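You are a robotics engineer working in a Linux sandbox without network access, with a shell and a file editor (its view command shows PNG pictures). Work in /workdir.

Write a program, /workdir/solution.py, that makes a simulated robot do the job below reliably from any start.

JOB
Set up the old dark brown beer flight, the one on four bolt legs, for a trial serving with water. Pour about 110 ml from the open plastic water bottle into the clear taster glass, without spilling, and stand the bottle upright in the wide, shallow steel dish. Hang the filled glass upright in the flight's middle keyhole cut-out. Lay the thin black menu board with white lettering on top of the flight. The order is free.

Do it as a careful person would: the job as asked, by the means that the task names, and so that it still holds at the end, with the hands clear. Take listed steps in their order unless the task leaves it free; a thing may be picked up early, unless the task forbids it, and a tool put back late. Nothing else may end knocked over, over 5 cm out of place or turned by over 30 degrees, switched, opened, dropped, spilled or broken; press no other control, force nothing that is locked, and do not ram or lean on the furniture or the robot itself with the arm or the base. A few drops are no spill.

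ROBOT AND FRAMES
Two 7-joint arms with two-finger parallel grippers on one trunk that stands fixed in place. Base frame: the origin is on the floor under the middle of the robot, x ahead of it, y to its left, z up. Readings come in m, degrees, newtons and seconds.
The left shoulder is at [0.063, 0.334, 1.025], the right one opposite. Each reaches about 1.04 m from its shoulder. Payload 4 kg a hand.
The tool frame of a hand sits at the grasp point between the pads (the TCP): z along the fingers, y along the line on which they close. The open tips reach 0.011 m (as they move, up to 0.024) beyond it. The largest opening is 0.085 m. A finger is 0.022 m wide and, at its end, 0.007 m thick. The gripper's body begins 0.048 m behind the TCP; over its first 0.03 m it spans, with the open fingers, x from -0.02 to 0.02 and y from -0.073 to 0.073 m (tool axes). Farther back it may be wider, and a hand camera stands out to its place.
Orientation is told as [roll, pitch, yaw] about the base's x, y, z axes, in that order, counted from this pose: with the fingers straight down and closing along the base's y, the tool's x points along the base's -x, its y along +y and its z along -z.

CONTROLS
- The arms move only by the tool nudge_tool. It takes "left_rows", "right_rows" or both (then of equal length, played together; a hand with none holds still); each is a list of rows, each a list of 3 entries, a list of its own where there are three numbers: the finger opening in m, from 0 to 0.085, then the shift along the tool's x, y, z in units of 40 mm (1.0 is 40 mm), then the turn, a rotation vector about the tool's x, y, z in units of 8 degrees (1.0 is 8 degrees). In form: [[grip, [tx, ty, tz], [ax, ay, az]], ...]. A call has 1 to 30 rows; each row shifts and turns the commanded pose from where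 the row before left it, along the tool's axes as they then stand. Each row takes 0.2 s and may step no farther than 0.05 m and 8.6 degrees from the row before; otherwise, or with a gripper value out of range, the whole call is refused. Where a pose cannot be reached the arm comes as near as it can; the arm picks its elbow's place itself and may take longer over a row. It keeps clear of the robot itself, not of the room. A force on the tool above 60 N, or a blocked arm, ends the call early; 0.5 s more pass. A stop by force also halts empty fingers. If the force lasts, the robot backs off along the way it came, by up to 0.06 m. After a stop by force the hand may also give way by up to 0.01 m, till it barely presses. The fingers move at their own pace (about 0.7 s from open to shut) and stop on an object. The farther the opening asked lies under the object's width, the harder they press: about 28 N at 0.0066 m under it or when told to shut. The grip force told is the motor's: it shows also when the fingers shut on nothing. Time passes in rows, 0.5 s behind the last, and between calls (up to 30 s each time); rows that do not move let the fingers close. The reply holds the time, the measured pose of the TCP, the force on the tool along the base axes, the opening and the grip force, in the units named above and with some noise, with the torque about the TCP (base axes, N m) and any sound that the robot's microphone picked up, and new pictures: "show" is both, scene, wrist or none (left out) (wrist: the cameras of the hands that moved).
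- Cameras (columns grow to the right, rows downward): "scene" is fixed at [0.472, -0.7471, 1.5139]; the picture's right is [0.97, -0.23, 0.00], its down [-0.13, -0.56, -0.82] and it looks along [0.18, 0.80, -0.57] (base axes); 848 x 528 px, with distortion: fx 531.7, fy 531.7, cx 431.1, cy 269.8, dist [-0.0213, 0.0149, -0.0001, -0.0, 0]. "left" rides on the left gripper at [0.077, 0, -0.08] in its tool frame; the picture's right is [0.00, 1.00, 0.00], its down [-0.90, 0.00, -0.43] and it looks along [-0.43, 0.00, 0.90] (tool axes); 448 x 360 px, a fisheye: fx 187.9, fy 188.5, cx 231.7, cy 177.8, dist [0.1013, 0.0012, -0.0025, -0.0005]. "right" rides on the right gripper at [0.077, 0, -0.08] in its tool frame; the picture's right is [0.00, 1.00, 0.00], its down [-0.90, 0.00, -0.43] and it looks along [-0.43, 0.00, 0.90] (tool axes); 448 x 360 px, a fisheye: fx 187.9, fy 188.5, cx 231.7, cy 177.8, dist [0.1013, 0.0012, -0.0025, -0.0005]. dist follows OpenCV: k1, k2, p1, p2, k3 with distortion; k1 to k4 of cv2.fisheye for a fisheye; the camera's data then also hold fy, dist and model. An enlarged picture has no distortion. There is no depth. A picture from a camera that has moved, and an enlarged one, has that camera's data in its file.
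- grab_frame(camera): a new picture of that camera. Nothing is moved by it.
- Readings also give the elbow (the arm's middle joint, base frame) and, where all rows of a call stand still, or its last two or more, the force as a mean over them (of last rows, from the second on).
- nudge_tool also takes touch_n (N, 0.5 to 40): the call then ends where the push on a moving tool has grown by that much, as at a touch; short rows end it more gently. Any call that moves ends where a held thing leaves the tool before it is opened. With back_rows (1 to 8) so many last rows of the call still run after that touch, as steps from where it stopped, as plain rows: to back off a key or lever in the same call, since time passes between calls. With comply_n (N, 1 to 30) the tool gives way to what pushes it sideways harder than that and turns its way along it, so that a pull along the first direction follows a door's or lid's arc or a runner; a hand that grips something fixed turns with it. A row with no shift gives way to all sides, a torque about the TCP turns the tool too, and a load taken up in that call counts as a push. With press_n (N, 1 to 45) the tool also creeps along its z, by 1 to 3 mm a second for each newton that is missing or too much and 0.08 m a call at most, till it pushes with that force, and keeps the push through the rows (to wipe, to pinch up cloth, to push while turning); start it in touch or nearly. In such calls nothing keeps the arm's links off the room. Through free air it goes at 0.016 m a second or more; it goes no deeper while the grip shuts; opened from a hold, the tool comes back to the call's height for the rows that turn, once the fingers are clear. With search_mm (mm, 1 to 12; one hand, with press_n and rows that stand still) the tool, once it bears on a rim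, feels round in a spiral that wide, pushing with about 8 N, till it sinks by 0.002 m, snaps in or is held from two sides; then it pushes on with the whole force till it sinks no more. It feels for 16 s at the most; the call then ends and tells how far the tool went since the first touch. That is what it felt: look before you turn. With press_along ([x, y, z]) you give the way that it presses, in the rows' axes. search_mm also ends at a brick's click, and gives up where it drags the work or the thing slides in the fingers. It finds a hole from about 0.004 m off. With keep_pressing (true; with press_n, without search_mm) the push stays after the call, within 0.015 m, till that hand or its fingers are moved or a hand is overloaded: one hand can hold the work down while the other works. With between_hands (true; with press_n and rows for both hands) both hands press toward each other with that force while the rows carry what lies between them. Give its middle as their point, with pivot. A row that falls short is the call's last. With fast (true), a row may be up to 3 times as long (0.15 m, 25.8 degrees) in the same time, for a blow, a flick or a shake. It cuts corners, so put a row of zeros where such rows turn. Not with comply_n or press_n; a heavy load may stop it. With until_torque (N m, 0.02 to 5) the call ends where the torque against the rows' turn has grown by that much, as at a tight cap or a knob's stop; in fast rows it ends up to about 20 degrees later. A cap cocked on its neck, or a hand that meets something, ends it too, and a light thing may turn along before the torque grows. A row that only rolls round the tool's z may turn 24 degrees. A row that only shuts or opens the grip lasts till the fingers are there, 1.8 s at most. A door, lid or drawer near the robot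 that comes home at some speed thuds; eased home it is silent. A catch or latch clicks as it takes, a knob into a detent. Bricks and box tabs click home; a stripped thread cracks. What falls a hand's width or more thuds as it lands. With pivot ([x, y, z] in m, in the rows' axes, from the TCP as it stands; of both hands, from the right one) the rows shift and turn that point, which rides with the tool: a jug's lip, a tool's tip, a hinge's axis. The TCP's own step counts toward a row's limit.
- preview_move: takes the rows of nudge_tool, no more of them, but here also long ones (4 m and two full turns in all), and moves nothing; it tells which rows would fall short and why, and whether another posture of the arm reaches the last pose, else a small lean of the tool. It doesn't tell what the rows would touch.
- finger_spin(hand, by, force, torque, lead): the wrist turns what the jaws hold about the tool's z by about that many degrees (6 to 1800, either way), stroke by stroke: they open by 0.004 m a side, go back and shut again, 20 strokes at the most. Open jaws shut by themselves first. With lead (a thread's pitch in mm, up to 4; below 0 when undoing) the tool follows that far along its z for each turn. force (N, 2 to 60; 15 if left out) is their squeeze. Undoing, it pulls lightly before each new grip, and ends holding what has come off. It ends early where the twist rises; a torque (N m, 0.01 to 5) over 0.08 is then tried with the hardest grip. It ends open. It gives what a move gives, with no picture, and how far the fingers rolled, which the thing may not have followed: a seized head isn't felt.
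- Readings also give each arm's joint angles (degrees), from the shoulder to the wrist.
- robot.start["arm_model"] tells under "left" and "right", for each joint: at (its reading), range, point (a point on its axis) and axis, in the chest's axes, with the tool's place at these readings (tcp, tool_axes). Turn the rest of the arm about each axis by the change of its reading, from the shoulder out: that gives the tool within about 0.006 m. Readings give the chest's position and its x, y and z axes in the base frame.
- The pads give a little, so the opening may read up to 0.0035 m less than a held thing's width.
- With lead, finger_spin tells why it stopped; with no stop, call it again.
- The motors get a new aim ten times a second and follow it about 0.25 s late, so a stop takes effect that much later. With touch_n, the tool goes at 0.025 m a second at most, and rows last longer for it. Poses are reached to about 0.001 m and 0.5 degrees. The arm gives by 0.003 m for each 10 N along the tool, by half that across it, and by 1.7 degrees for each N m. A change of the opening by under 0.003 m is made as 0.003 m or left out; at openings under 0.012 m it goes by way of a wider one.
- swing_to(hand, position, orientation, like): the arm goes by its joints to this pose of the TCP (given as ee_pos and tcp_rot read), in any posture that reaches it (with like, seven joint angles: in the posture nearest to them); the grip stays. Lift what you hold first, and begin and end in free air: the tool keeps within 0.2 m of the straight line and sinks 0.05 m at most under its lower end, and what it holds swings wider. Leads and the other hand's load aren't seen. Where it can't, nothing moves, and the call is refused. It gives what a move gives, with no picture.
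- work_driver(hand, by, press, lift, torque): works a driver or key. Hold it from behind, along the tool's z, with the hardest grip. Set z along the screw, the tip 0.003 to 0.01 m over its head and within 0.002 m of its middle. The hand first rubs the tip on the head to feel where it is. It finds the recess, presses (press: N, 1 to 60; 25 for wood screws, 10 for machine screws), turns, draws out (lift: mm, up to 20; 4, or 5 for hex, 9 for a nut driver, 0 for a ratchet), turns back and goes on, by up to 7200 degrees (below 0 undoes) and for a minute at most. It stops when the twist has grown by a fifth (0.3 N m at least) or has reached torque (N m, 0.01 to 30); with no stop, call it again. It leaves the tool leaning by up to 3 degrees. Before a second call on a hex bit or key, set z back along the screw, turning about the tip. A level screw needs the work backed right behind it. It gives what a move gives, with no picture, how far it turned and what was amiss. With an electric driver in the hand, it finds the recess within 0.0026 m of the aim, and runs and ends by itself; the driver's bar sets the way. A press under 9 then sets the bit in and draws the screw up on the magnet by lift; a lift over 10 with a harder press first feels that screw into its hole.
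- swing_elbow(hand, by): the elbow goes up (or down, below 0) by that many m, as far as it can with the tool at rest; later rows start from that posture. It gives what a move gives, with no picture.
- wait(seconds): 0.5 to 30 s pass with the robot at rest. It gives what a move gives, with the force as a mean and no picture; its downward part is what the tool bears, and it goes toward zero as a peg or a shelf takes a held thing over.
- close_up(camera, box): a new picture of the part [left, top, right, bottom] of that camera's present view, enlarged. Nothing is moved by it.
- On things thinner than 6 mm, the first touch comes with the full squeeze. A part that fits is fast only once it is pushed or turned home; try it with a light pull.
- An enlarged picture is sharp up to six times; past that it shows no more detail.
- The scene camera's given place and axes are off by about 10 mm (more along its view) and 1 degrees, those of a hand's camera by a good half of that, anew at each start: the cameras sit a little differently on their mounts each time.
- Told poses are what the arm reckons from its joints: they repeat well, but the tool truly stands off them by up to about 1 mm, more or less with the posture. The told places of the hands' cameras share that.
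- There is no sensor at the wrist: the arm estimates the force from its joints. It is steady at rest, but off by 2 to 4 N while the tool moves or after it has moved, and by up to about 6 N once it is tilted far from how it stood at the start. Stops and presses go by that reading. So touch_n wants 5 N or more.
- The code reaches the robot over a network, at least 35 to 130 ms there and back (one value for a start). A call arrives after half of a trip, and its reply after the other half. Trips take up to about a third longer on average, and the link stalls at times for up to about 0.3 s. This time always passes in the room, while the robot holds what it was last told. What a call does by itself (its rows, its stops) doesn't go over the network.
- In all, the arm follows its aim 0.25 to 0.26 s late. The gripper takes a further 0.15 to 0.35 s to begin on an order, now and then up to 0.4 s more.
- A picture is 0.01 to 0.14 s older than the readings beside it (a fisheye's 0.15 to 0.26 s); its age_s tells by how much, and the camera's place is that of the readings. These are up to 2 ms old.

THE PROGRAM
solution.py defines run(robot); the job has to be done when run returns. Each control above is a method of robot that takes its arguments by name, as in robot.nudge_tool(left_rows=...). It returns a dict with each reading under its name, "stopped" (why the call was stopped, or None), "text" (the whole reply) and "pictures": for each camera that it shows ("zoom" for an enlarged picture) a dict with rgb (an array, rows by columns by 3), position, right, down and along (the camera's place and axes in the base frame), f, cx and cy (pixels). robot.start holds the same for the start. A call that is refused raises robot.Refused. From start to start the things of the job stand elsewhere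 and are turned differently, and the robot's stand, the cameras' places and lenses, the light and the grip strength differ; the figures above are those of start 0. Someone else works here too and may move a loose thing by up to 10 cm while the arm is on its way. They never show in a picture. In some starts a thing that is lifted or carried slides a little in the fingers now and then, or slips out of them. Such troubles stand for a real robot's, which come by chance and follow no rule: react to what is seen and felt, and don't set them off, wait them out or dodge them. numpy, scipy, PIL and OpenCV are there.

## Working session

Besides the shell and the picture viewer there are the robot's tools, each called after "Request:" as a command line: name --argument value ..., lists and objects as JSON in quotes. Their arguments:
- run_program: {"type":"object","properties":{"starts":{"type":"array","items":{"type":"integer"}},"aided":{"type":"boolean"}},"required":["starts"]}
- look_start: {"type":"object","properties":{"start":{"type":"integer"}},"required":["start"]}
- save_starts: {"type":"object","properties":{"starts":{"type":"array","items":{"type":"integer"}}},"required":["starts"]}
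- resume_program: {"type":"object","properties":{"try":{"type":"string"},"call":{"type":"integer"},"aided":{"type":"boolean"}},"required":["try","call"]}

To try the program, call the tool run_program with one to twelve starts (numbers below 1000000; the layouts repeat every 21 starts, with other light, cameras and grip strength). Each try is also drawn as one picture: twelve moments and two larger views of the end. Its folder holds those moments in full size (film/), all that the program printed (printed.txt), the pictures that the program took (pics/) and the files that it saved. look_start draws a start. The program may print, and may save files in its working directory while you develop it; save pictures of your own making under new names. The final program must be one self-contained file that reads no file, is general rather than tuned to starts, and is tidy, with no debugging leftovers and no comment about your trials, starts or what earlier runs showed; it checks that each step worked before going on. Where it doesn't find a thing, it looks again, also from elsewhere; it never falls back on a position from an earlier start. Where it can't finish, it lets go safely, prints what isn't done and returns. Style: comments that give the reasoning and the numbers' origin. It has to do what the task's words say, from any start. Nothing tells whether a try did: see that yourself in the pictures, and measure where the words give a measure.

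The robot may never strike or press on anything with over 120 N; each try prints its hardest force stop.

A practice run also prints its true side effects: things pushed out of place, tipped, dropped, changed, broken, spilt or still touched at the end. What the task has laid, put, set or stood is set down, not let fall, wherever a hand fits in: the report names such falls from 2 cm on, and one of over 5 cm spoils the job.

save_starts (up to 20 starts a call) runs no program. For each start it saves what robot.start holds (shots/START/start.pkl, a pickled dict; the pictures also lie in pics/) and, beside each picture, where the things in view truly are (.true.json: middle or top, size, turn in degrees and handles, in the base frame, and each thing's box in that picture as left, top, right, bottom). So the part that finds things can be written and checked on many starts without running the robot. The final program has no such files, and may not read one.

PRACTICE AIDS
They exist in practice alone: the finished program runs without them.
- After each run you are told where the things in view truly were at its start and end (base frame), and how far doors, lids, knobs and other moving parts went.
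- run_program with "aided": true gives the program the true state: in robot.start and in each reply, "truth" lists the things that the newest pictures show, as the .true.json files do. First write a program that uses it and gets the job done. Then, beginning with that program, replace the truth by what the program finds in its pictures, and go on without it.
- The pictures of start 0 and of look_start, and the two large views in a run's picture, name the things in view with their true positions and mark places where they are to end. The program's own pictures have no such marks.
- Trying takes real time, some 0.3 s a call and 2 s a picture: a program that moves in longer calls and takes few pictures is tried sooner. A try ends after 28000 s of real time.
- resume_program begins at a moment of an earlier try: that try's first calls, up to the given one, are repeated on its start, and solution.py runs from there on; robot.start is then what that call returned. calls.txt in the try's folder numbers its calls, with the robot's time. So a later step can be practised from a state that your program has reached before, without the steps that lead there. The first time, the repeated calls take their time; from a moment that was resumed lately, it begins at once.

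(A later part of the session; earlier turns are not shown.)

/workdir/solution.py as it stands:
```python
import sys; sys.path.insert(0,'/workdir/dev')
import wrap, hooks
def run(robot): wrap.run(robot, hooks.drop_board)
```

```bash
cd /workdir/dev; cat build.py; python3 build.py; cd ..; wc solution.py; awk 'length>120{print FILENAME": "FNR": "length}' solution.py; python3 -m pyflakes solution.py 2>&1 | head; grep -n "note(\|open(\|pickle\|truth" solution.py; sed -n 1,560p solution.py
```

```text
# builds the self-contained solution.py (or another target) from src, without the development notes
import ast,glob,sys
src=''.join(open(f).read() for f in sorted(glob.glob('/workdir/src/p[1-4]*.py')))
drop=set()
for n in ast.walk(ast.parse(src)):
    if isinstance(n,ast.Expr) and isinstance(n.value,ast.Call) and getattr(n.value.func,'id','')=='note':
        drop|=set(range(n.lineno-1,n.end_lineno))
text=open('/workdir/src/head.txt').read()+''.join(l for i,l in enumerate(src.splitlines(True)) if i not in drop)
assert 'note(' not in text
compile(text,'solution.py','exec')
open(sys.argv[1] if len(sys.argv)>1 else '/workdir/solution.py','w').write(text)
print(len(text.splitlines()),'lines; longest',max(map(len,text.splitlines())))
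1680 lines; longest 120
 1680 10946 87910 solution.py
python3.13: No module named pyflakes
"""Sets up the old beer flight for a trial serving with water.

The order is free, so the water comes last and no full glass is ever carried: the left hand
lays the menu board on the flight and hangs the empty glass in the middle keyhole. The right
hand fills it there, while the left hand's camera reads the level, and stands the bottle in
the dish.

Things are found by fitting their outlines to the hand cameras' pictures, and every move
is chosen from many candidates with a model of the arms and of what stands on the bench.
Lengths are in m, angles in degrees.
"""

import itertools

import cv2
import numpy as np
from scipy.ndimage import gaussian_filter
from scipy.optimize import least_squares
from scipy.spatial.transform import Rotation


class Trouble(Exception):
    """A step did not work; the text says what was seen or felt."""


class Blocked(Trouble):
    """None of the moves that were considered is clear."""


# --------------------------------------------------------------------------
# Poses: 4 x 4 matrices in the base frame, in stacks where that saves time.
# --------------------------------------------------------------------------

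X, Y, Z = np.eye(3)
FINGERS_DOWN = np.diag([-1.0, 1.0, -1.0])  # the tool's axes at roll = pitch = yaw = 0


def frame(position=(0, 0, 0), axes=np.eye(3)):
    position, axes = np.asarray(position, float), np.asarray(axes, float)
    pose = np.zeros(np.broadcast_shapes(position.shape[:-1], axes.shape[:-2]) + (4, 4))
    pose[..., :3, :3], pose[..., :3, 3], pose[..., 3, 3] = axes, position, 1
    return pose


def turn(axis, degrees):
    """Rotation about a unit axis through the origin."""
    vectors = np.radians(np.asarray(degrees, float))[..., None] * axis
    axes = Rotation.from_rotvec(vectors.reshape(-1, 3)).as_matrix()
    return frame(axes=axes.reshape(vectors.shape[:-1] + (3, 3)))


def rotation_vector(axes):
    return Rotation.from_matrix(axes.reshape(-1, 3, 3)).as_rotvec().reshape(axes.shape[:-1])


inverse = np.linalg.inv


def place(pose):
    return pose[..., :3, 3]


def apply(pose, points):
    """Points (..., n, 3) of a pose's own frame, in the frame around it."""
    return points @ np.swapaxes(pose[..., :3, :3], -1, -2) + pose[..., None, :3, 3]


def raised(pose, height):
    return frame(np.multiply.outer(height, Z)) @ pose


def backed(tool, distance):
    """The tool drawn back along its fingers."""
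    return tool @ frame(np.multiply.outer(distance, -Z))


def aimed(position, azimuth, pitch):
    """Tool with its fingers toward an azimuth, pitch degrees under level, camera on top."""
    return frame(position) @ turn(Z, azimuth) @ turn(Y, 90 + np.asarray(pitch)) @ turn(Z, 180)


def azimuth_of(vector):
    return np.degrees(np.arctan2(vector[..., 1], vector[..., 0]))


def lean_of(pose):
    """Degrees between a pose's z and the vertical."""
    return np.degrees(np.arccos(np.clip(pose[..., 2, 2], -1, 1)))


def gap(a, b):
    """Distance (m) and angle (degrees) between two poses."""
    step = inverse(a) @ b
    angle = np.linalg.norm(rotation_vector(step[..., :3, :3]), axis=-1)
    return np.linalg.norm(place(step), axis=-1), np.degrees(angle)


def blend(a, b, shares):
    """Poses on the straight way from a to b; the shares make the first axis."""
    a, b = np.broadcast_arrays(a, b)
    shares = np.reshape(shares, (-1,) + (1,) * (a.ndim - 1))
    vectors = shares * rotation_vector((inverse(a) @ b)[..., :3, :3])
    turns = Rotation.from_rotvec(vectors.reshape(-1, 3)).as_matrix().reshape(vectors.shape + (3,))
    return frame(place(a) + shares * (place(b) - place(a)), a[..., :3, :3] @ turns)


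def combinations(*ranges):
    """Every combination of the ranges, as one array for each range."""
    return np.array(list(itertools.product(*ranges)), float).T


# --------------------------------------------------------------------------
# Pictures
# --------------------------------------------------------------------------

class View:
    """An enlarged picture of a hand camera: it is sharp and has no distortion."""

    def __init__(self, picture, mount):
        self.rgb = np.asarray(picture["rgb"], np.uint8)
        self.f, self.centre = picture["f"], np.array([picture["cx"], picture["cy"]])
        u, _, v = np.linalg.svd(np.c_[picture["right"], picture["down"], picture["along"]])
        self.told = frame(picture["position"], u @ v)
        self.mount = mount  # shift and rotation vector; one array for all views of a camera
        # In the logarithm a contrast counts alike in light and shade; 12 keeps the grain of black out.
        self.log = np.log(self.rgb.astype(np.float32) + 12)
        self.fields = {}

    @property
    def pose(self):
        return self.told @ frame(self.mount[:3], Rotation.from_rotvec(self.mount[3:]).as_matrix())

    def project(self, points):
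        pose = self.pose.astype(np.float32)
        local = (points.astype(np.float32).reshape(-1, 3) - pose[:3, 3]) @ pose[:3, :3]
        pixels = local[:, :2] * (self.f / np.maximum(local[:, 2:], 1e-4)) + self.centre.astype(np.float32)
        return pixels.reshape(points.shape[:-1] + (2,))

    def inside(self, pixels):
        height, width = self.rgb.shape[:2]
        u, v = pixels[..., 0], pixels[..., 1]
        return (u > 1) & (u < width - 2) & (v > 1) & (v < height - 2)

    @staticmethod
    def sample(image, pixels):
        """The image's values at a (rows, columns, 2) array of pixels. OpenCV takes 32766 rows at a time."""
        parts = np.array_split(np.clip(pixels, -9, 9999), 1 + len(pixels) // 30000)
        return np.concatenate([cv2.remap(image, part, None, cv2.INTER_LINEAR) for part in parts])

    def edges(self, blur):
        """Edge strength against its surroundings, as a vector at twice the edge's angle.

        With the angle doubled, a dark-to-light and a light-to-dark edge agree, which
        glass and steel need, and clutter of all directions cancels.
        """
        if 0 not in self.fields:
            smooth = cv2.GaussianBlur(self.log, (0, 0), 0.8)
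            dx, dy = cv2.Scharr(smooth, -1, 1, 0), cv2.Scharr(smooth, -1, 0, 1)
            xx, yy, xy = (dx * dx).sum(2), (dy * dy).sum(2), (dx * dy).sum(2)
            size = np.sqrt(xx + yy) + 1e-6
            scale = size * (cv2.GaussianBlur(size, (0, 0), 3) + 1.5 * np.median(size))
            self.fields[0] = np.dstack([(yy - xx) / scale, -2 * xy / scale]).astype(np.float32)
        blur = int(min(round(blur), 8))
        if blur not in self.fields:
            self.fields[blur] = cv2.GaussianBlur(self.fields[0], (0, 0), blur)
        return self.fields[blur]

    def mask(self, tint):
        """1 where hue, saturation and brightness lie within the tint's bounds."""
        if tint not in self.fields:
            hsv = cv2.cvtColor(cv2.GaussianBlur(self.rgb.astype(np.float32) / 255, (0, 0), 0.6), cv2.COLOR_RGB2HSV)
            low, high = np.array(tint, float).T
            self.fields[tint] = ((hsv >= low) & (hsv <= high)).all(2).astype(np.float32)
        return self.fields[tint]


# --------------------------------------------------------------------------
# The things. Sizes are in m, as measured in enlarged pictures; a thing's own
# frame has its origin in the middle of its foot and z upward.
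# --------------------------------------------------------------------------

def circle(radius, height, degrees):
    radius, height, angle = np.broadcast_arrays(radius, height, np.radians(degrees))
    return np.stack([radius * np.cos(angle), radius * np.sin(angle), height], -1)


def strokes(points):
    """A line through the points as short strokes (..., n, 2, 3)."""
    return np.stack([points[..., :-1, :], points[..., 1:, :]], -2)


def polygon(corners, spacing):
    corners = np.array(corners, float)
    sides = [np.linspace(a, b, 1 + int(np.ceil(np.linalg.norm(b - a) / spacing)))
             for a, b in zip(corners, np.roll(corners, -1, 0))]
    return np.concatenate([strokes(side) for side in sides])


def hoop(radius, height, count=24):
    """A level circle. Its strokes are kept short so that their middles lie on it."""
    return circle(radius, height, np.linspace(0, 360, count, endpoint=False)[:, None] + [-1, 1])


class Round:
    """A thing of revolution. profile: (height, outer radius) from the foot up."""

    turns = (0,)
    hoops = ()  # (radius, height) of circles that show all round
    bands = ()  # the same, of circles that show on the near side only
    sides = 6   # strokes for each side of the silhouette

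    def radius(self, height):
        return np.interp(height, *np.transpose(self.profile))

    @property
    def height(self):
        return self.profile[-1][0]

    @property
    def half(self):
        return np.full(2, max(radius for _, radius in self.profile))

    def outline(self, eyes):
        """Strokes (len(eyes), n, 2, 3) along the edges seen from each eye."""
        facing = azimuth_of(eyes)[:, None, None]
        parts = [np.broadcast_to(hoop(r, z, 20), (len(eyes), 20, 2, 3)) for r, z in self.hoops]
        near = np.linspace(-65, 65, 7)[:, None] + [-1, 1]
        parts += [circle(r, z, facing + near) for r, z in self.bands]
        # The silhouette runs where the wall's normal is square to the line of sight.
        z = self.height * np.linspace(0.1, 0.85, self.sides)[:, None] + [-0.002, 0.002]
        r = self.radius(z)
        slope = np.diff(r) / np.diff(z)
        cosine = (r + slope * (eyes[:, 2, None, None] - z)) / np.hypot(*eyes[:, :2].T)[:, None, None]
        angle = np.degrees(np.arccos(np.clip(cosine, -0.9, 0.9)))
        parts += [circle(r, z, facing + angle), circle(r, z, facing - angle)]
        return np.concatenate(parts, 1)


class Glass(Round):
    name = "glass"
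    profile = [(0, 0.021), (0.105, 0.0333)]
    bore = [(0.0095, 0.0196), (0.105, 0.0307)]  # (height, inner radius)
    hoops = [(0.0333, 0.104), (0.0305, 0.104)]
    bands = [(0.021, 0.001), (0.0195, 0.0095)]
    sides = 10
    size = 0.06

    def outline(self, eyes):
        """From right above, as the holding hand sees it, the floor shows in place of the silhouette."""
        outline = super().outline(eyes)
        above = np.hypot(*eyes[:, :2].T) < 0.3 * eyes[:, 2]
        rim = 20 * len(self.hoops)
        outline[above, rim:] = hoop(*self.bands[1], outline.shape[1] - rim)
        return outline


class ToppledGlass(Round):
    """The glass on its side. Seen so, its edges are as straight as many others, so each part has to show."""

    rest = frame(0.0209 * Z) @ turn(Y, 83.3)  # its axis climbs by the wall's slope
    turns = range(0, 360, 8)
    profile, hoops, bands, sides, size = Glass.profile, Glass.hoops[:1], Glass.bands[:1], 10, 0.06
    parts = 20, 27, 37  # the strokes with which the foot and the two sides begin


class Bottle(Round):
    name = "bottle"
    profile = [(0, 0.028), (0.012, 0.0315), (0.07, 0.0323), (0.134, 0.032), (0.15, 0.027), (0.17, 0.0193),
               (0.187, 0.013), (0.196, 0.016), (0.202, 0.016), (0.213, 0.0125)]
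    hoops = [(0.012, 0.2125)]
    bands = [(0.0157, 0.2015), (0.0157, 0.197), (0.032, 0.1095), (0.032, 0.064)]  # neck ring, label
    sides = 12
    size = 0.1
    patch = circle(0.015, 0.199, np.arange(0, 360, 45))  # the yellow ring on its neck
    tint, tinted_share = ((34, 65), (0.35, 1), (0.25, 1)), 0.1


class Neck(Round):
    """The bottle's top, from the yellow ring up."""

    on_bottle = frame(0.197 * Z)
    profile = [(0, 0.0157), (0.0047, 0.0157), (0.0055, 0.0135), (0.016, 0.0128)]
    hoops = [(0.0123, 0.0155)]
    bands = [(0.0155, 0), (0.0155, 0.0045)]
    size = 0.03


class Dish(Round):
    name = "dish"
    profile = [(0, 0.066), (0.042, 0.075)]
    hoops = [(0.0745, 0.042), (0.0735, 0.042)]
    bands = []
    sides = 0
    size = 0.08


class Board:
    name = "menu board"
    turns = range(-90, 90, 5)
    half = np.array([0.025, 0.1])  # its length lies along its y
    height = 0.002
    size = 0.1
    rim = polygon([(-0.025, -0.1, 0), (0.025, -0.1, 0), (0.025, 0.1, 0), (-0.025, 0.1, 0)], 0.0125) + 0.001 * Z
    patch = combinations((-0.016, 0.016), np.linspace(-0.08, 0.08, 4), (0.002,)).T  # beside its lettering
    tint, tinted_share = ((0, 360), (0, 0.3), (0, 0.5)), 0.3

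    def outline(self, eyes):
        return np.broadcast_to(self.rim, (len(eyes),) + self.rim.shape)


class Flight:
    name = "flight"
    turns = range(-45, 46, 3)
    half = np.array([0.08, 0.15])  # its length lies along its y, the keyholes open toward -x
    under, height = 0.089, 0.109   # the plank's faces over the bench
    size = 0.15
    keyhole_x, keyhole_pitch, keyhole_radius, neck = -0.031, 0.087, 0.027, 0.0225
    bolts = [(-0.056, 0.135), (-0.058, -0.133), (0.060, 0.133), (0.058, -0.125)]
    patch = combinations((-0.035, 0.005, 0.04), (-0.13, -0.0435, 0.0435, 0.13), (0.109,)).T  # between the keyholes
    # Its reddish brown has a hue of 20 degrees; the oak flight and the bench have 30 and are lighter.
    tint, tinted_share = ((5, 26), (0.2, 0.7), (0.15, 0.7)), 0.4

    def __init__(self):
        (x, y), corners = self.half, []
        mouth = 180 - np.degrees(np.arcsin(self.neck / self.keyhole_radius))
        for middle in self.keyhole_pitch * np.array([1, 0, -1]):
            arc = circle(self.keyhole_radius, 0, np.linspace(mouth, -mouth, 11)) + [self.keyhole_x, middle, 0]
            corners += [(-x, middle + self.neck, 0), *arc, (-x, middle - self.neck, 0)]
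        self.rim = polygon(corners + [(-x, -y, 0), (x, -y, 0), (x, y, 0), (-x, y, 0)], 0.02)
        self.heads = np.concatenate([hoop(0.011, self.height + 0.001, 6) + [*bolt, 0] for bolt in self.bolts])

    def outline(self, eyes):
        # Of a side that faces the eye the lower edge stands out against the bench, else the upper.
        outward = np.cross(self.rim[:, 1] - self.rim[:, 0], Z)
        faces = ((eyes[:, None] - self.rim[:, 0]) * outward).sum(2) > 0
        rim = self.rim + np.where(faces, self.under + 0.002, self.height - 0.002)[..., None, None] * Z
        return np.concatenate([rim, np.broadcast_to(self.heads, (len(eyes),) + self.heads.shape)], 1)


class Fingers:
    """The open fingers' pads, in the tool's frame: the edges that their own camera sees."""

    height, size = 0.011, 0.05
    pad = np.concatenate([strokes(np.linspace(start, end, 7)) for start, end in (
        ((-0.0105, 0.0427, -0.022), (-0.0105, 0.0427, 0.008)),  # the inner face's far edge
        ((-0.007, 0.0427, 0.0113), (0.007, 0.0427, 0.0113)),    # its end
        ((0.011, 0.0435, 0.009), (0.011, 0.049, 0.009)),        # the near side's rounded end
        ((0.011, 0.0496, -0.022), (0.011, 0.0496, 0.008)))])    # and its outer edge
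    rim = np.r_[pad, pad * [1, -1, 1]]
    outline = Board.outline


GLASS, BOTTLE, DISH, BOARD, FLIGHT = Glass(), Bottle(), Dish(), Board(), Flight()
TOPPLED_GLASS, NECK, FINGERS = ToppledGlass(), Neck(), Fingers()


def middle_of(thing, pose):
    return place(pose) + thing.height / 2 * pose[:3, 2]


def is_toppled(pose):
    return lean_of(pose) > 60


def match(thing, poses, views, slack=0.0):
    """How well the thing's outline lies on edges, for each pose; slack (m) forgives an offset."""
    total, weight = 0, 0
    for view in views:
        eye = place(view.pose)
        eyes = np.einsum("nji,nj->ni", poses[:, :3, :3], eye - place(poses))
        outline = thing.outline(eyes)
        ends = view.project(apply(poses, outline.reshape(len(poses), -1, 3))).reshape(outline.shape[:-1] + (2,))
        middle, way = (ends[:, :, 0] + ends[:, :, 1]) / 2, ends[:, :, 1] - ends[:, :, 0]
        distance = np.median(np.linalg.norm(eyes - [0, 0, thing.height], axis=1))
        field = view.sample(view.edges(slack * view.f / distance), middle)
        du, dv = way[..., 0], way[..., 1]
        along = (field[..., 0] * (du * du - dv * dv) + field[..., 1] * 2 * du * dv) / (du * du + dv * dv + 1e-9)
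        seen = view.inside(middle)
        total, weight = total + along * seen, weight + seen.mean(1)
    parts = [np.maximum(part.mean(1), 0) for part in np.split(total, getattr(thing, "parts", ()), 1)]
    # A place that hardly shows must not win by a few chance edges.
    return np.prod(parts, 0) ** (1 / len(parts)) / np.maximum(weight, max(0.7, 0.35 * len(views)))


def refine(thing, pose, views, freedom, steps=(0.004, 0.002, 0.001, 0.0004), pivot=None):
    """Climbs to the best match. freedom lists shifts (0-2) and turns (3-5) in the pivot's axes."""
    pivot = pose if pivot is None else pivot
    own = inverse(pivot) @ pose
    moves = np.zeros((3 ** len(freedom), 6))
    moves[:, freedom] = combinations(*[(0, -1, 1)] * len(freedom)).T
    for step in steps:
        trials = frame(moves[:, :3] * step, Rotation.from_rotvec(moves[:, 3:] * step / thing.size).as_matrix())
        for _ in range(8):
            scores = match(thing, pivot @ trials @ own, views, slack=0.6 * step)
            pivot = pivot @ trials[scores.argmax()]
            if scores.argmax() == 0:
                break
    pose = pivot @ own
    return pose, match(thing, pose[None], views)[0]


def settle(thing, pose, view):
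    """Lets the fit of a round thing in one view slide along the line of sight.

    Seen from the side, each mm by which its foot's height is off would else shift it by up to 5 mm.
    """
    sight, lifts = middle_of(thing, pose) - place(view.pose), np.arange(-0.005, 0.0051, 0.001)
    fits = [refine(thing, start, [view], [0, 1], steps=(0.002, 0.001, 0.0004))
            for start in frame(np.outer(lifts / sight[2], sight)) @ pose]
    return fits[np.argmax([score for _, score in fits] - (lifts / 0.018) ** 2)]


def tinted(thing, poses, views, points=None):
    """The share of the thing's patch, or of other points, that has its colour, for each pose."""
    total, weight = np.zeros(len(poses)), np.zeros(len(poses))
    for view in views:
        pixels = view.project(apply(poses, thing.patch if points is None else points))
        seen = view.inside(pixels)
        total += (view.sample(view.mask(thing.tint), pixels) * seen).mean(1)
        weight += seen.mean(1)
    return total / np.maximum(weight, 1)


def search(thing, views, corner, opposite, rest, plausible, by_colour):
    """The best poses, with their scores, that have the middle within a rectangle.

    rest is a pose that gives the height and the lean.
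    """
    step, freedom = (0.005, [0, 1]) if len(thing.turns) == 1 else (0.007, [0, 1, 5])
    x, y = np.meshgrid(*[np.arange(a, b, step) for a, b in zip(corner, opposite)])
    places, poses = frame(np.c_[x.ravel(), y.ravel(), np.zeros(x.size)]), []
    for angle in thing.turns:
        turned = places @ (turn(Z, angle) @ frame(middle_of(thing, rest) * [-1, -1, 0]) @ rest)
        poses.append(turned[tinted(thing, turned, views) > thing.tinted_share] if by_colour else turned)
    poses = np.concatenate(poses)
    if len(poses) == 0:
        return []
    batches = np.array_split(poses, 1 + len(poses) // 1000)
    scores = np.concatenate([match(thing, batch, views, slack=0.6 * step) for batch in batches])
    found = []
    while len(found) < 6 and scores.max() > 0:
        pose = poses[scores.argmax()]
        scores[np.linalg.norm(place(poses) - place(pose), axis=1) < 0.015] = 0
        if plausible(pose):
            found.append(refine(thing, pose, views, freedom, pivot=frame(middle_of(thing, pose))))
    return found


def best_of(fits):
    return max(fits, key=lambda fit: fit[1])


def grasp_point(view, tool):
    """Where the open fingers show the TCP to be, in the camera's own frame."""
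    steps = np.arange(-0.03, 0.0301, 0.002)
    poses = tool @ frame(combinations(steps, steps[5:-5], steps).T)
    pose = poses[match(FINGERS, poses, [view], slack=0.001).argmax()]
    pose = refine(FINGERS, pose, [view], [0, 1, 2], steps=(0.001, 0.0004, 0.0002))[0]
    return place(inverse(view.pose) @ pose)


def calibrate(views, tools, mounts):
    """Corrects both cameras' mounts in place and returns the bench's height.

    The cameras sit about 5 mm and 0.5 degrees off their told places. The first two views,
    taken at the given tool poses, show the open fingers, and that fixes the cameras' places.
    Their turns follow from the spots that two views share, as the rays to those have to meet.
    """
    sift = cv2.SIFT_create(contrastThreshold=0.015, enable_precise_upscale=True)
    rays, marks = [], []
    for view in views:
        grey = cv2.createCLAHE(2.0, (4, 4)).apply(cv2.cvtColor(view.rgb, cv2.COLOR_RGB2GRAY))
        spots, described = sift.detectAndCompute(grey, None)
        ray = np.c_[(np.array([s.pt for s in spots]) - view.centre) / view.f, np.ones(len(spots))]
        rays.append(ray / np.linalg.norm(ray, axis=1, keepdims=True))
        marks.append(np.sqrt(described / described.sum(1, keepdims=True)))
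    pairs = [(i, j, rays[i][best.queryIdx], rays[j][best.trainIdx])
             for i, j in itertools.combinations(range(len(views)), 2)
             for best, second in cv2.BFMatcher().knnMatch(marks[i], marks[j], 2)
             if best.distance < 0.8 * second.distance]
    first, second, ray_a, ray_b = map(np.array, zip(*pairs))
    told = np.array([place(inverse(view.told) @ tool) for view, tool in zip(views, tools)])

    def meet(turns, seen):
        """For each pair: the angle by which the rays miss, their meeting point, range and parallax."""
        mounts[:, 3:] = turns.reshape(-1, 3)
        mounts[:, :3] = told - Rotation.from_rotvec(mounts[:, 3:]).apply(seen)
        poses = np.array([view.pose for view in views])
        a = np.einsum("nij,nj->ni", poses[first, :3, :3], ray_a)
        b = np.einsum("nij,nj->ni", poses[second, :3, :3], ray_b)
        base = place(poses[second]) - place(poses[first])
        normal, side_a, side_b = np.cross(a, b), np.cross(base, a), np.cross(base, b)
        miss = (normal * base).sum(1) / np.sqrt((side_a ** 2 + side_b ** 2).sum(1) + 1e-12)
        sine = np.linalg.norm(normal, axis=1) + 1e-9
        range_a, range_b = (side_b * normal).sum(1) / sine ** 2, (side_a * normal).sum(1) / sine ** 2
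        return miss, place(poses[first]) + a * range_a[:, None], np.minimum(range_a, range_b), sine

    turns = mounts[:, 3:].ravel()
    for limit in (0.04, 0.01, 0.004):  # radians: from the mounts' error down to one pixel
        seen = np.array([grasp_point(view, tool) for view, tool in zip(views, tools)])
        miss, points, distance, sine = meet(turns, seen)
        good = (abs(miss) < limit) & (distance > 0.15) & (distance < 1.5) & (sine > 0.1)
        good &= points[:, 2] > 0.7
        turns = least_squares(lambda turns: meet(turns, seen)[0][good] * 4 / limit, turns, loss="cauchy").x
    miss, points, _, sine = meet(turns, seen)
    # The bench is the lowest level on which many of the spots lie.
    heights = np.sort(points[good & (sine > 0.25), 2])
    crowded = heights[:-20][heights[20:] - heights[:-20] < 0.004]
    if len(crowded) == 0:
        raise Trouble("the pictures share too few spots to show the bench")
    return np.median(heights[abs(heights - crowded[0] - 0.003) < 0.008])


def held_bottle(tool, pose, views):
    """Where the held bottle is, or None. The holding hand's view comes first.

    That camera is 5 cm from the neck. The yellow ring shows the neck's direction and its
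    edges the range, to about 2 mm, which is what a pour needs. The bottle's outline then
    only has to tell how it has swivelled.
    """
    facing = azimuth_of(place(inverse(pose) @ views[0].pose))
    near, sides = facing + np.linspace(-70, 70, 9), facing + np.repeat([-75, 75], 5)
    on_ring = np.r_[circle(0.0153, 0.198, near), circle(0.0153, 0.2005, near)]
    off_ring = np.r_[circle(0.0157, 0.195, near), circle(0.0172, 0.199, sides)]
    along, across = np.arange(-0.036, 0.0361, 0.001), np.arange(-0.004, 0.0041, 0.001)
    poses = frame(combinations(along, across, along).T @ tool[:3, :3].T) @ pose
    yellow = tinted(BOTTLE, poses, views[:1], on_ring) - tinted(BOTTLE, poses, views[:1], off_ring)
    if yellow.max() < 0.5:
        return None
    likely = yellow > 0.6 * yellow.max()
    necks = poses[likely] @ NECK.on_bottle
    neck = necks[(match(NECK, necks, views, slack=0.0005) + 0.5 * yellow[likely]).argmax()]
    neck = refine(NECK, neck, views, [0, 1, 2], steps=(0.0004,))[0]
    swivel = np.arange(-30, 30.1, 0.5)
    poses = frame(place(neck)) @ turn(tool[:3, 1], swivel) @ frame(axes=neck[:3, :3]) @ inverse(NECK.on_bottle)
    return poses[(match(BOTTLE, poses, views, slack=0.001) - abs(swivel) / 300).argmax()]


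def held_glass(tool, pose, views):
    """Where the held glass is, or None. It can slide any way along the pads and swivel between them."""
    steps = np.arange(-0.018, 0.0181, 0.0015)
    x, z, swivel = combinations(steps, steps, np.arange(-12, 12.1, 2))
    poses = tool @ frame(np.c_[x, 0 * x, z]) @ turn(Y, swivel) @ inverse(tool) @ pose
    best = (match(GLASS, poses, views, slack=0.001) - abs(swivel) / 200).argmax()
    pose, score = refine(GLASS, poses[best], views, [0, 1, 2, 4], steps=(0.001, 0.0004), pivot=tool)
    return pose if score > 0.25 else None


# --------------------------------------------------------------------------
# Room to move. What moves is a set of spheres (x, y, z, radius); what stands
# is a set of upright blocks (x, y, yaw, half x, half y, corner radius, foot, top).
# --------------------------------------------------------------------------

def block(pose, half, foot, top, radius=0.0, middle=(0, 0)):
    x, y, z = apply(pose, np.array([[*middle, 0.0]]))[0]
    return np.array([x, y, np.arctan2(pose[1, 0], pose[0, 0]), *half, radius, z + foot, z + top])


def blocks_around(spheres):
    x, y, z, r = np.reshape(spheres, (-1, 4)).T
```

```bash
cd /workdir; cp solution.py dev/cand_v5.py; rm -rf dev/src_v5; cp -r src dev/src_v5; sed -n 560,860p solution.py
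```

```text
    x, y, z, r = np.reshape(spheres, (-1, 4)).T
    return np.c_[x, y, 0 * x, 0 * x, 0 * x, r, z - r, z + r]


def carried(pose, spheres):
    points = apply(pose, spheres[:, :3])
    return np.concatenate([points, np.broadcast_to(spheres[:, 3:], points.shape[:-1] + (1,))], -1)


def clearance(spheres, blocks):
    """For sets of spheres (n, m, 4): the least distance (n, len(blocks)) to each block."""
    x, y, z, radius = np.moveaxis(spheres.astype(np.float32), -1, 0)[..., None]
    bx, by, yaw, half_x, half_y, corner, foot, top = np.asarray(blocks, np.float32).T
    dx, dy, cos, sin = x - bx, y - by, np.cos(yaw), np.sin(yaw)
    u, v = np.maximum(abs(dx * cos + dy * sin) - half_x, 0), np.maximum(abs(dy * cos - dx * sin) - half_y, 0)
    level, plumb = np.maximum(np.sqrt(u * u + v * v) - corner, 0), np.maximum(np.maximum(foot - z, z - top), 0)
    return (np.sqrt(level * level + plumb * plumb) - radius).min(-2)


def crowding(room):
    """The cost of passing close: none from 25 mm on, and no way at all under 2 mm."""
    nearest = np.sort(room, -1)[..., :3]
    cost = ((np.maximum(0.025 - nearest, 0) / 0.008) ** 2).sum(-1)
    return np.where(nearest[..., 0] < 0.002, np.inf, cost)


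OPEN = 0.085


def fingertip(opening):
    """How far the tips reach past the TCP: 0.011 m when open, 0.024 shut, on a link 0.057 long."""
    return np.sqrt(0.057 ** 2 - (opening / 2 - 0.005) ** 2) - 0.032


def hand_spheres(opening):
    y, tip = opening / 2, fingertip(opening)
    finger = np.array([(-0.006, y + 0.004, tip - 0.005, 0.005), (0.006, y + 0.004, tip - 0.005, 0.005),
                       (0, y + 0.006, -0.006, 0.012), (0, y + 0.011, -0.032, 0.016),
                       (0, y / 2 + 0.031, -0.063, 0.021), (0.06, 0.02, -0.155, 0.03)])
    body = [(0, 0, -0.068, 0.022), (0, 0, -0.105, 0.043), (-0.038, 0, -0.11, 0.026), (-0.038, 0, -0.135, 0.026),
            (0.083, 0, -0.093, 0.027), (0, 0, -0.15, 0.047), (0, 0, -0.2, 0.047), (0, 0, -0.25, 0.05)]
    return np.r_[finger, finger * [1, -1, 1, 1], body]


def skin(thing):
    """Points on a thing's surface, as spheres without a radius."""
    if thing is BOARD:
        points = thing.rim[::2, 0]
    else:
        heights = np.linspace(0, thing.height, 2 + int(thing.height / 0.03))[:, None]
        points = circle(thing.radius(heights), heights, np.arange(0, 360, 45)).reshape(-1, 3)
    return np.c_[points, np.zeros(len(points))]


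# --------------------------------------------------------------------------
# An arm with its hand and camera
# --------------------------------------------------------------------------

class Arm:
    WIDE = (90, 10, 374, 250)  # the part of the fisheye picture above the fingers, about 100 degrees

    def __init__(self, robot, side, readings, mount):
        self.robot, self.side, self.readings, self.mount = robot, side, readings, mount
        self.sign = 1 if side == "left" else -1
        model = readings["arm_model"][side]
        chest = frame(readings["chest position"], np.transpose(readings["chest axes"]))
        self.zero = np.array(model["at"], float)
        self.limits = np.array(model["range"], float).T
        self.limits[0, 3] = 12  # an elbow straighter than this gains under 4 mm, less than the model's error
        self.points = apply(chest, np.array(model["point"], float))
        self.axes = np.array(model["axis"], float) @ chest[:3, :3].T
        self.axes /= np.linalg.norm(self.axes, axis=1, keepdims=True)
        self.tool = chest @ frame(model["tcp"], np.transpose(model["tool_axes"]))
        self.aim = self.pose  # rows count from the commanded pose, not the measured one
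        self.lens = readings["pictures"][side]
        self.camera = inverse(self.pose) @ View(self.lens, mount).told
        self.opening = OPEN
        self.thing = self.grip = None  # what it holds, and the tool's pose in that thing's frame
        self.slipped = False
        self.settled = True
        self.failed_swings = []

    # ---- readings

    @property
    def pose(self):
        axes = Rotation.from_euler("xyz", self.readings[self.side + "_tcp_rot"], degrees=True).as_matrix()
        return frame(self.readings[self.side + "_ee_pos"], axes @ FINGERS_DOWN)

    @property
    def joints(self):
        return np.array(self.readings[self.side + "_joint angles"], float)

    @property
    def width(self):
        return self.readings[self.side + "_grip_width"]

    @property
    def holding(self):
        """The fingers are told to shut well under the thing's width, so they tell when it is gone."""
        return self.thing is not None and not self.slipped and self.width > self.opening + 0.004

    def call(self, control, **arguments):
        try:
            reply = getattr(self.robot, control)(**arguments)
        except self.robot.Refused as refusal:
            raise Trouble(f"{control} was refused: {refusal}")
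        self.readings.update(reply)
        self.slipped |= "left the tool" in str(reply.get("stopped"))
        return reply

    # ---- the arm's model, for many postures at once

    def forward(self, joints):
        """Tool poses, and the joints' points and axes."""
        pose, points, axes = np.eye(4), [], []
        for angle, point, axis in zip(np.radians(joints - self.zero).T, self.points, self.axes):
            cross, angle = np.cross(np.eye(3), axis), angle[:, None, None]
            spin = np.eye(3) + np.sin(angle) * cross + (1 - np.cos(angle)) * (cross @ cross)
            pose = pose @ frame(point - spin @ point, spin)
            points.append(pose[:, :3, :3] @ point + place(pose))
            axes.append(pose[:, :3, :3] @ axis)
        return pose @ self.tool, np.stack(points, 1), np.stack(axes, 1)

    def solve(self, joints, goals, rounds=3, elbow_up=False):
        """The least joint motion to the goals, which is how the arm follows rows; and the miss (m)."""
        for left in range(rounds, -1, -1):
            pose, points, axes = self.forward(joints)
            twist = rotation_vector(goals[:, :3, :3] @ np.swapaxes(pose[:, :3, :3], 1, 2))
            miss = np.c_[place(goals) - place(pose), 0.3 * twist]  # 0.3 m: the hand's length
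            if left == 0:
                return joints, np.linalg.norm(miss, axis=1)
            rates = np.concatenate([np.cross(axes, place(pose)[:, None] - points), 0.3 * axes], 2)
            wish = np.zeros_like(joints)
            if elbow_up and left > 4:
                wish[:, 2] = -0.5 * np.radians(joints[:, 2])
                miss -= np.einsum("nji,nj->ni", rates, wish)
            effort = np.linalg.solve(np.swapaxes(rates, 1, 2) @ rates + 1e-4 * np.eye(6), miss[..., None])
            step = np.degrees(wish + (rates @ effort)[..., 0])
            step *= 20 / np.maximum(abs(step).max(1, keepdims=True), 20)
            joints = np.clip(joints + step, *self.limits)

    def link_spheres(self, joints):
        points = self.forward(joints)[1]
        shoulder, elbow, wrist = points[:, 1:2], points[:, 3:4], points[:, 5:6]
        shares = np.linspace(0, 1, 5)[:, None]
        centres = np.concatenate([shoulder + shares[:4] * (elbow - shoulder), elbow + shares * (wrist - elbow)], 1)
        return np.concatenate([centres, np.full(centres.shape[:2] + (1,), 0.058)], 2)

    def body(self):
        """The hand and what it holds, as spheres in the tool's frame."""
        if self.thing is None:
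            return hand_spheres(max(self.width, self.opening))
        return np.r_[hand_spheres(self.width), carried(inverse(self.grip), skin(self.thing))]

    def blocks(self, poses=None, joints=None):
        """The room this arm takes up, now or at the given poses."""
        poses, joints = (self.pose[None], self.joints[None]) if poses is None else (poses, joints)
        spheres = hand_spheres(self.width)
        if self.thing in (BOTTLE, GLASS):
            heights = np.arange(0.02, self.thing.height, 0.04)
            core = np.c_[0 * heights, 0 * heights, heights, self.thing.radius(heights)]
            spheres = np.r_[spheres, carried(inverse(self.grip), core)]
        return blocks_around(np.concatenate([carried(poses, spheres), self.link_spheres(joints)], 1))

    # ---- choosing between routes

    def strain(self, joints):
        """The cost of postures near a joint's limit, or with the wrist straight, where it may whip round."""
        spare = np.minimum(joints - self.limits[0], self.limits[1] - joints).min(1)
        return (np.maximum(14 - spare, 0) / 4) ** 2 + (np.maximum(16 - abs(joints[:, 5]), 0) / 5) ** 2

    def rate_swing(self, goals, blocks, start=None):
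        """For each goal the best posture with the elbow up, and the cost of swinging there."""
        start = np.broadcast_to(self.joints if start is None else start, (len(goals), 7))
        wrists = (0, 50), (0, -40), (-70, 50), (70, 50)
        seeds = [start] + [np.tile([0.0, 10, 0, 90, roll, bend, -40 - roll], (len(goals), 1)) for roll, bend in wrists]
        ends, costs = [], []
        for seed in seeds:
            end, miss = self.solve(seed, goals, rounds=24, elbow_up=True)
            cost = np.where(miss < 0.002, self.strain(end), np.inf)
            cost += ((end - start) ** 2).sum(1) / 200 ** 2 + (end[:, 4] / 130) ** 2
            cost += (np.minimum(end[:, 1], 0) / 25) ** 2 + (end[:, 2] / 25) ** 2  # elbow behind or aside
            room = np.inf
            for joints in np.linspace(start, end, 13)[1:]:
                spheres = np.concatenate([carried(self.forward(joints)[0], self.body()), self.link_spheres(joints)], 1)
                room = np.minimum(room, clearance(spheres, blocks))
            ends.append(end)
            costs.append(cost + crowding(room))
        shunned = sum(8.0 * (gap(goals, goal)[0] < 0.05) for goal in self.failed_swings)
        return np.array(ends)[np.argmin(costs, 0), np.arange(len(goals))], np.min(costs, 0) + shunned

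    def rate_route(self, legs, cost, poses=None, joints=None):
        """Adds to each candidate's cost that of its legs: (goals, moving spheres, blocks).

        Also gives, for each leg, the tool's poses and the joint angles along it.
        """
        cost = np.array(cost, float)
        poses = np.broadcast_to(self.aim if poses is None else poses, (len(cost), 4, 4))
        joints = np.array(np.broadcast_to(self.joints if joints is None else joints, (len(cost), 7)))
        strain, tight, tracks = np.zeros(len(cost)), np.zeros(len(cost)), []
        for goals, spheres, blocks in legs:
            goals, live = np.broadcast_to(goals, poses.shape), np.isfinite(cost + strain + tight)
            if not live.any():
                break
            distance, angle = gap(poses[live], goals[live])
            steps = 1 + int(max(distance.max() / 0.025, angle.max() / 9))
            ways, postures, room = blend(poses, goals, np.arange(1, steps + 1) / steps), [], np.inf
            for way in ways[:, live]:
                joints[live], miss = self.solve(joints[live], way)
                strain[live] = np.maximum(strain[live], np.where(miss < 0.003, self.strain(joints[live]), np.inf))
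                moving = np.concatenate([carried(way, spheres), self.link_spheres(joints[live])], 1)
                room = np.minimum(room, clearance(moving, blocks))
                postures.append(joints.copy())
            tight[live] = np.maximum(tight[live], crowding(room))
            tracks.append((ways, np.array(postures)))
            poses = goals
        return cost + strain + tight, tracks

    # ---- moving

    def rows(self, poses):
        rows = []
        for pose in poses:
            step = inverse(self.aim) @ pose
            spin = np.degrees(rotation_vector(step[:3, :3]))
            rows.append([self.opening, (place(step) / 0.04).tolist(), (spin / 8).tolist()])
            self.aim = pose
        return rows

    def follow(self, poses, **options):
        """Runs through the poses, 0.2 s to each. Gives the reason if the robot stopped early."""
        self.settled = False
        for start in range(0, len(poses), 30):
            rows = self.rows(poses[start:start + 30])
            stopped = self.call("nudge_tool", **{self.side + "_rows": rows}, **options)["stopped"]
            distance, angle = gap(self.pose, self.aim)
            if stopped or distance > 0.008 or angle > 4:
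                self.aim = self.pose
                return stopped or f"it fell short by {distance:.3f} m and {angle:.0f} degrees"
        return None

    def trace(self, poses):
        stopped = self.follow(poses)
        if stopped:
            raise Trouble(f"the {self.side} arm stopped: {stopped}")

    def go(self, *goals, pace=None):
        """Goes straight from goal to goal, easing in and out; pace is m and degrees a row at most."""
        stride, spin = pace or ((0.04, 8) if self.thing is None else (0.02, 5))
        poses = [self.aim]
        for goal in goals:
            distance, angle = gap(poses[-1], goal)
            count = 1 + int(1.5 * max(distance / stride, angle / spin))
            shares = np.arange(1, count + 1) / count
            poses += list(blend(poses[-1], goal, shares ** 2 * (3 - 2 * shares)))
        self.trace(poses[1:])

    def swing(self, goal, joints):
        """Turns all joints evenly into a posture.

        Past 0.2 m from the straight line or 0.05 m under it, swing_to would refuse or go
        another way than the one that was checked, so a wide arc is made in thirds.
        """
        postures = np.linspace(self.joints, joints, 7)
        tools = np.r_[self.forward(postures[:-1])[0], goal[None]]
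        off = place(tools) - np.linspace(place(tools[0]), place(goal), 7)
        wide = np.linalg.norm(off, axis=1).max() > 0.17 or off[:, 2].min() < -0.04
        self.failed_swings.append(goal)  # until it has worked
        for stop in (2, 4, 6) if wide else (6,):
            angles = Rotation.from_matrix(tools[stop, :3, :3] @ FINGERS_DOWN).as_euler("xyz", degrees=True)
            reply = self.call("swing_to", hand=self.side, position=place(tools[stop]).tolist(),
                              orientation=angles.tolist(), like=postures[stop].tolist())
            self.aim, self.settled = tools[stop], False
            if reply["stopped"]:
                self.aim = self.pose
                raise Trouble(f"the {self.side} arm stopped in a swing: {reply['stopped']}")
        self.failed_swings.pop()

    def set_opening(self, opening):
        """The second and third row cover the gripper's late start, up to 0.75 s."""
        self.opening = opening
        if self.call("nudge_tool", **{self.side + "_rows": self.rows([self.aim] * 3)})["stopped"]:
            self.aim = self.pose

    # ---- looking

    def look(self, box=WIDE):
        if not self.settled:  # a picture is up to 0.26 s older than the camera's told place
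            self.call("wait", seconds=0.5)
            self.settled = True
        reply = self.call("close_up", camera=self.side, box=[int(edge) for edge in box])
        return View(reply["pictures"]["zoom"], self.mount)

    def box_around(self, thing, pose, margin):
        """The part of the fisheye picture that holds the thing, with a margin (m) all round."""
        sides = [(-half - margin, half + margin) for half in thing.half]
        points = apply(pose, combinations(*sides, (-margin / 2, thing.height + margin / 2)).T)
        x, y, z = apply(inverse(self.pose @ self.camera), points).T
        radius = np.hypot(x, y) + 1e-9
        angle = np.minimum(np.arctan2(radius, z), 1.0)  # farther out an enlargement is too stretched
```

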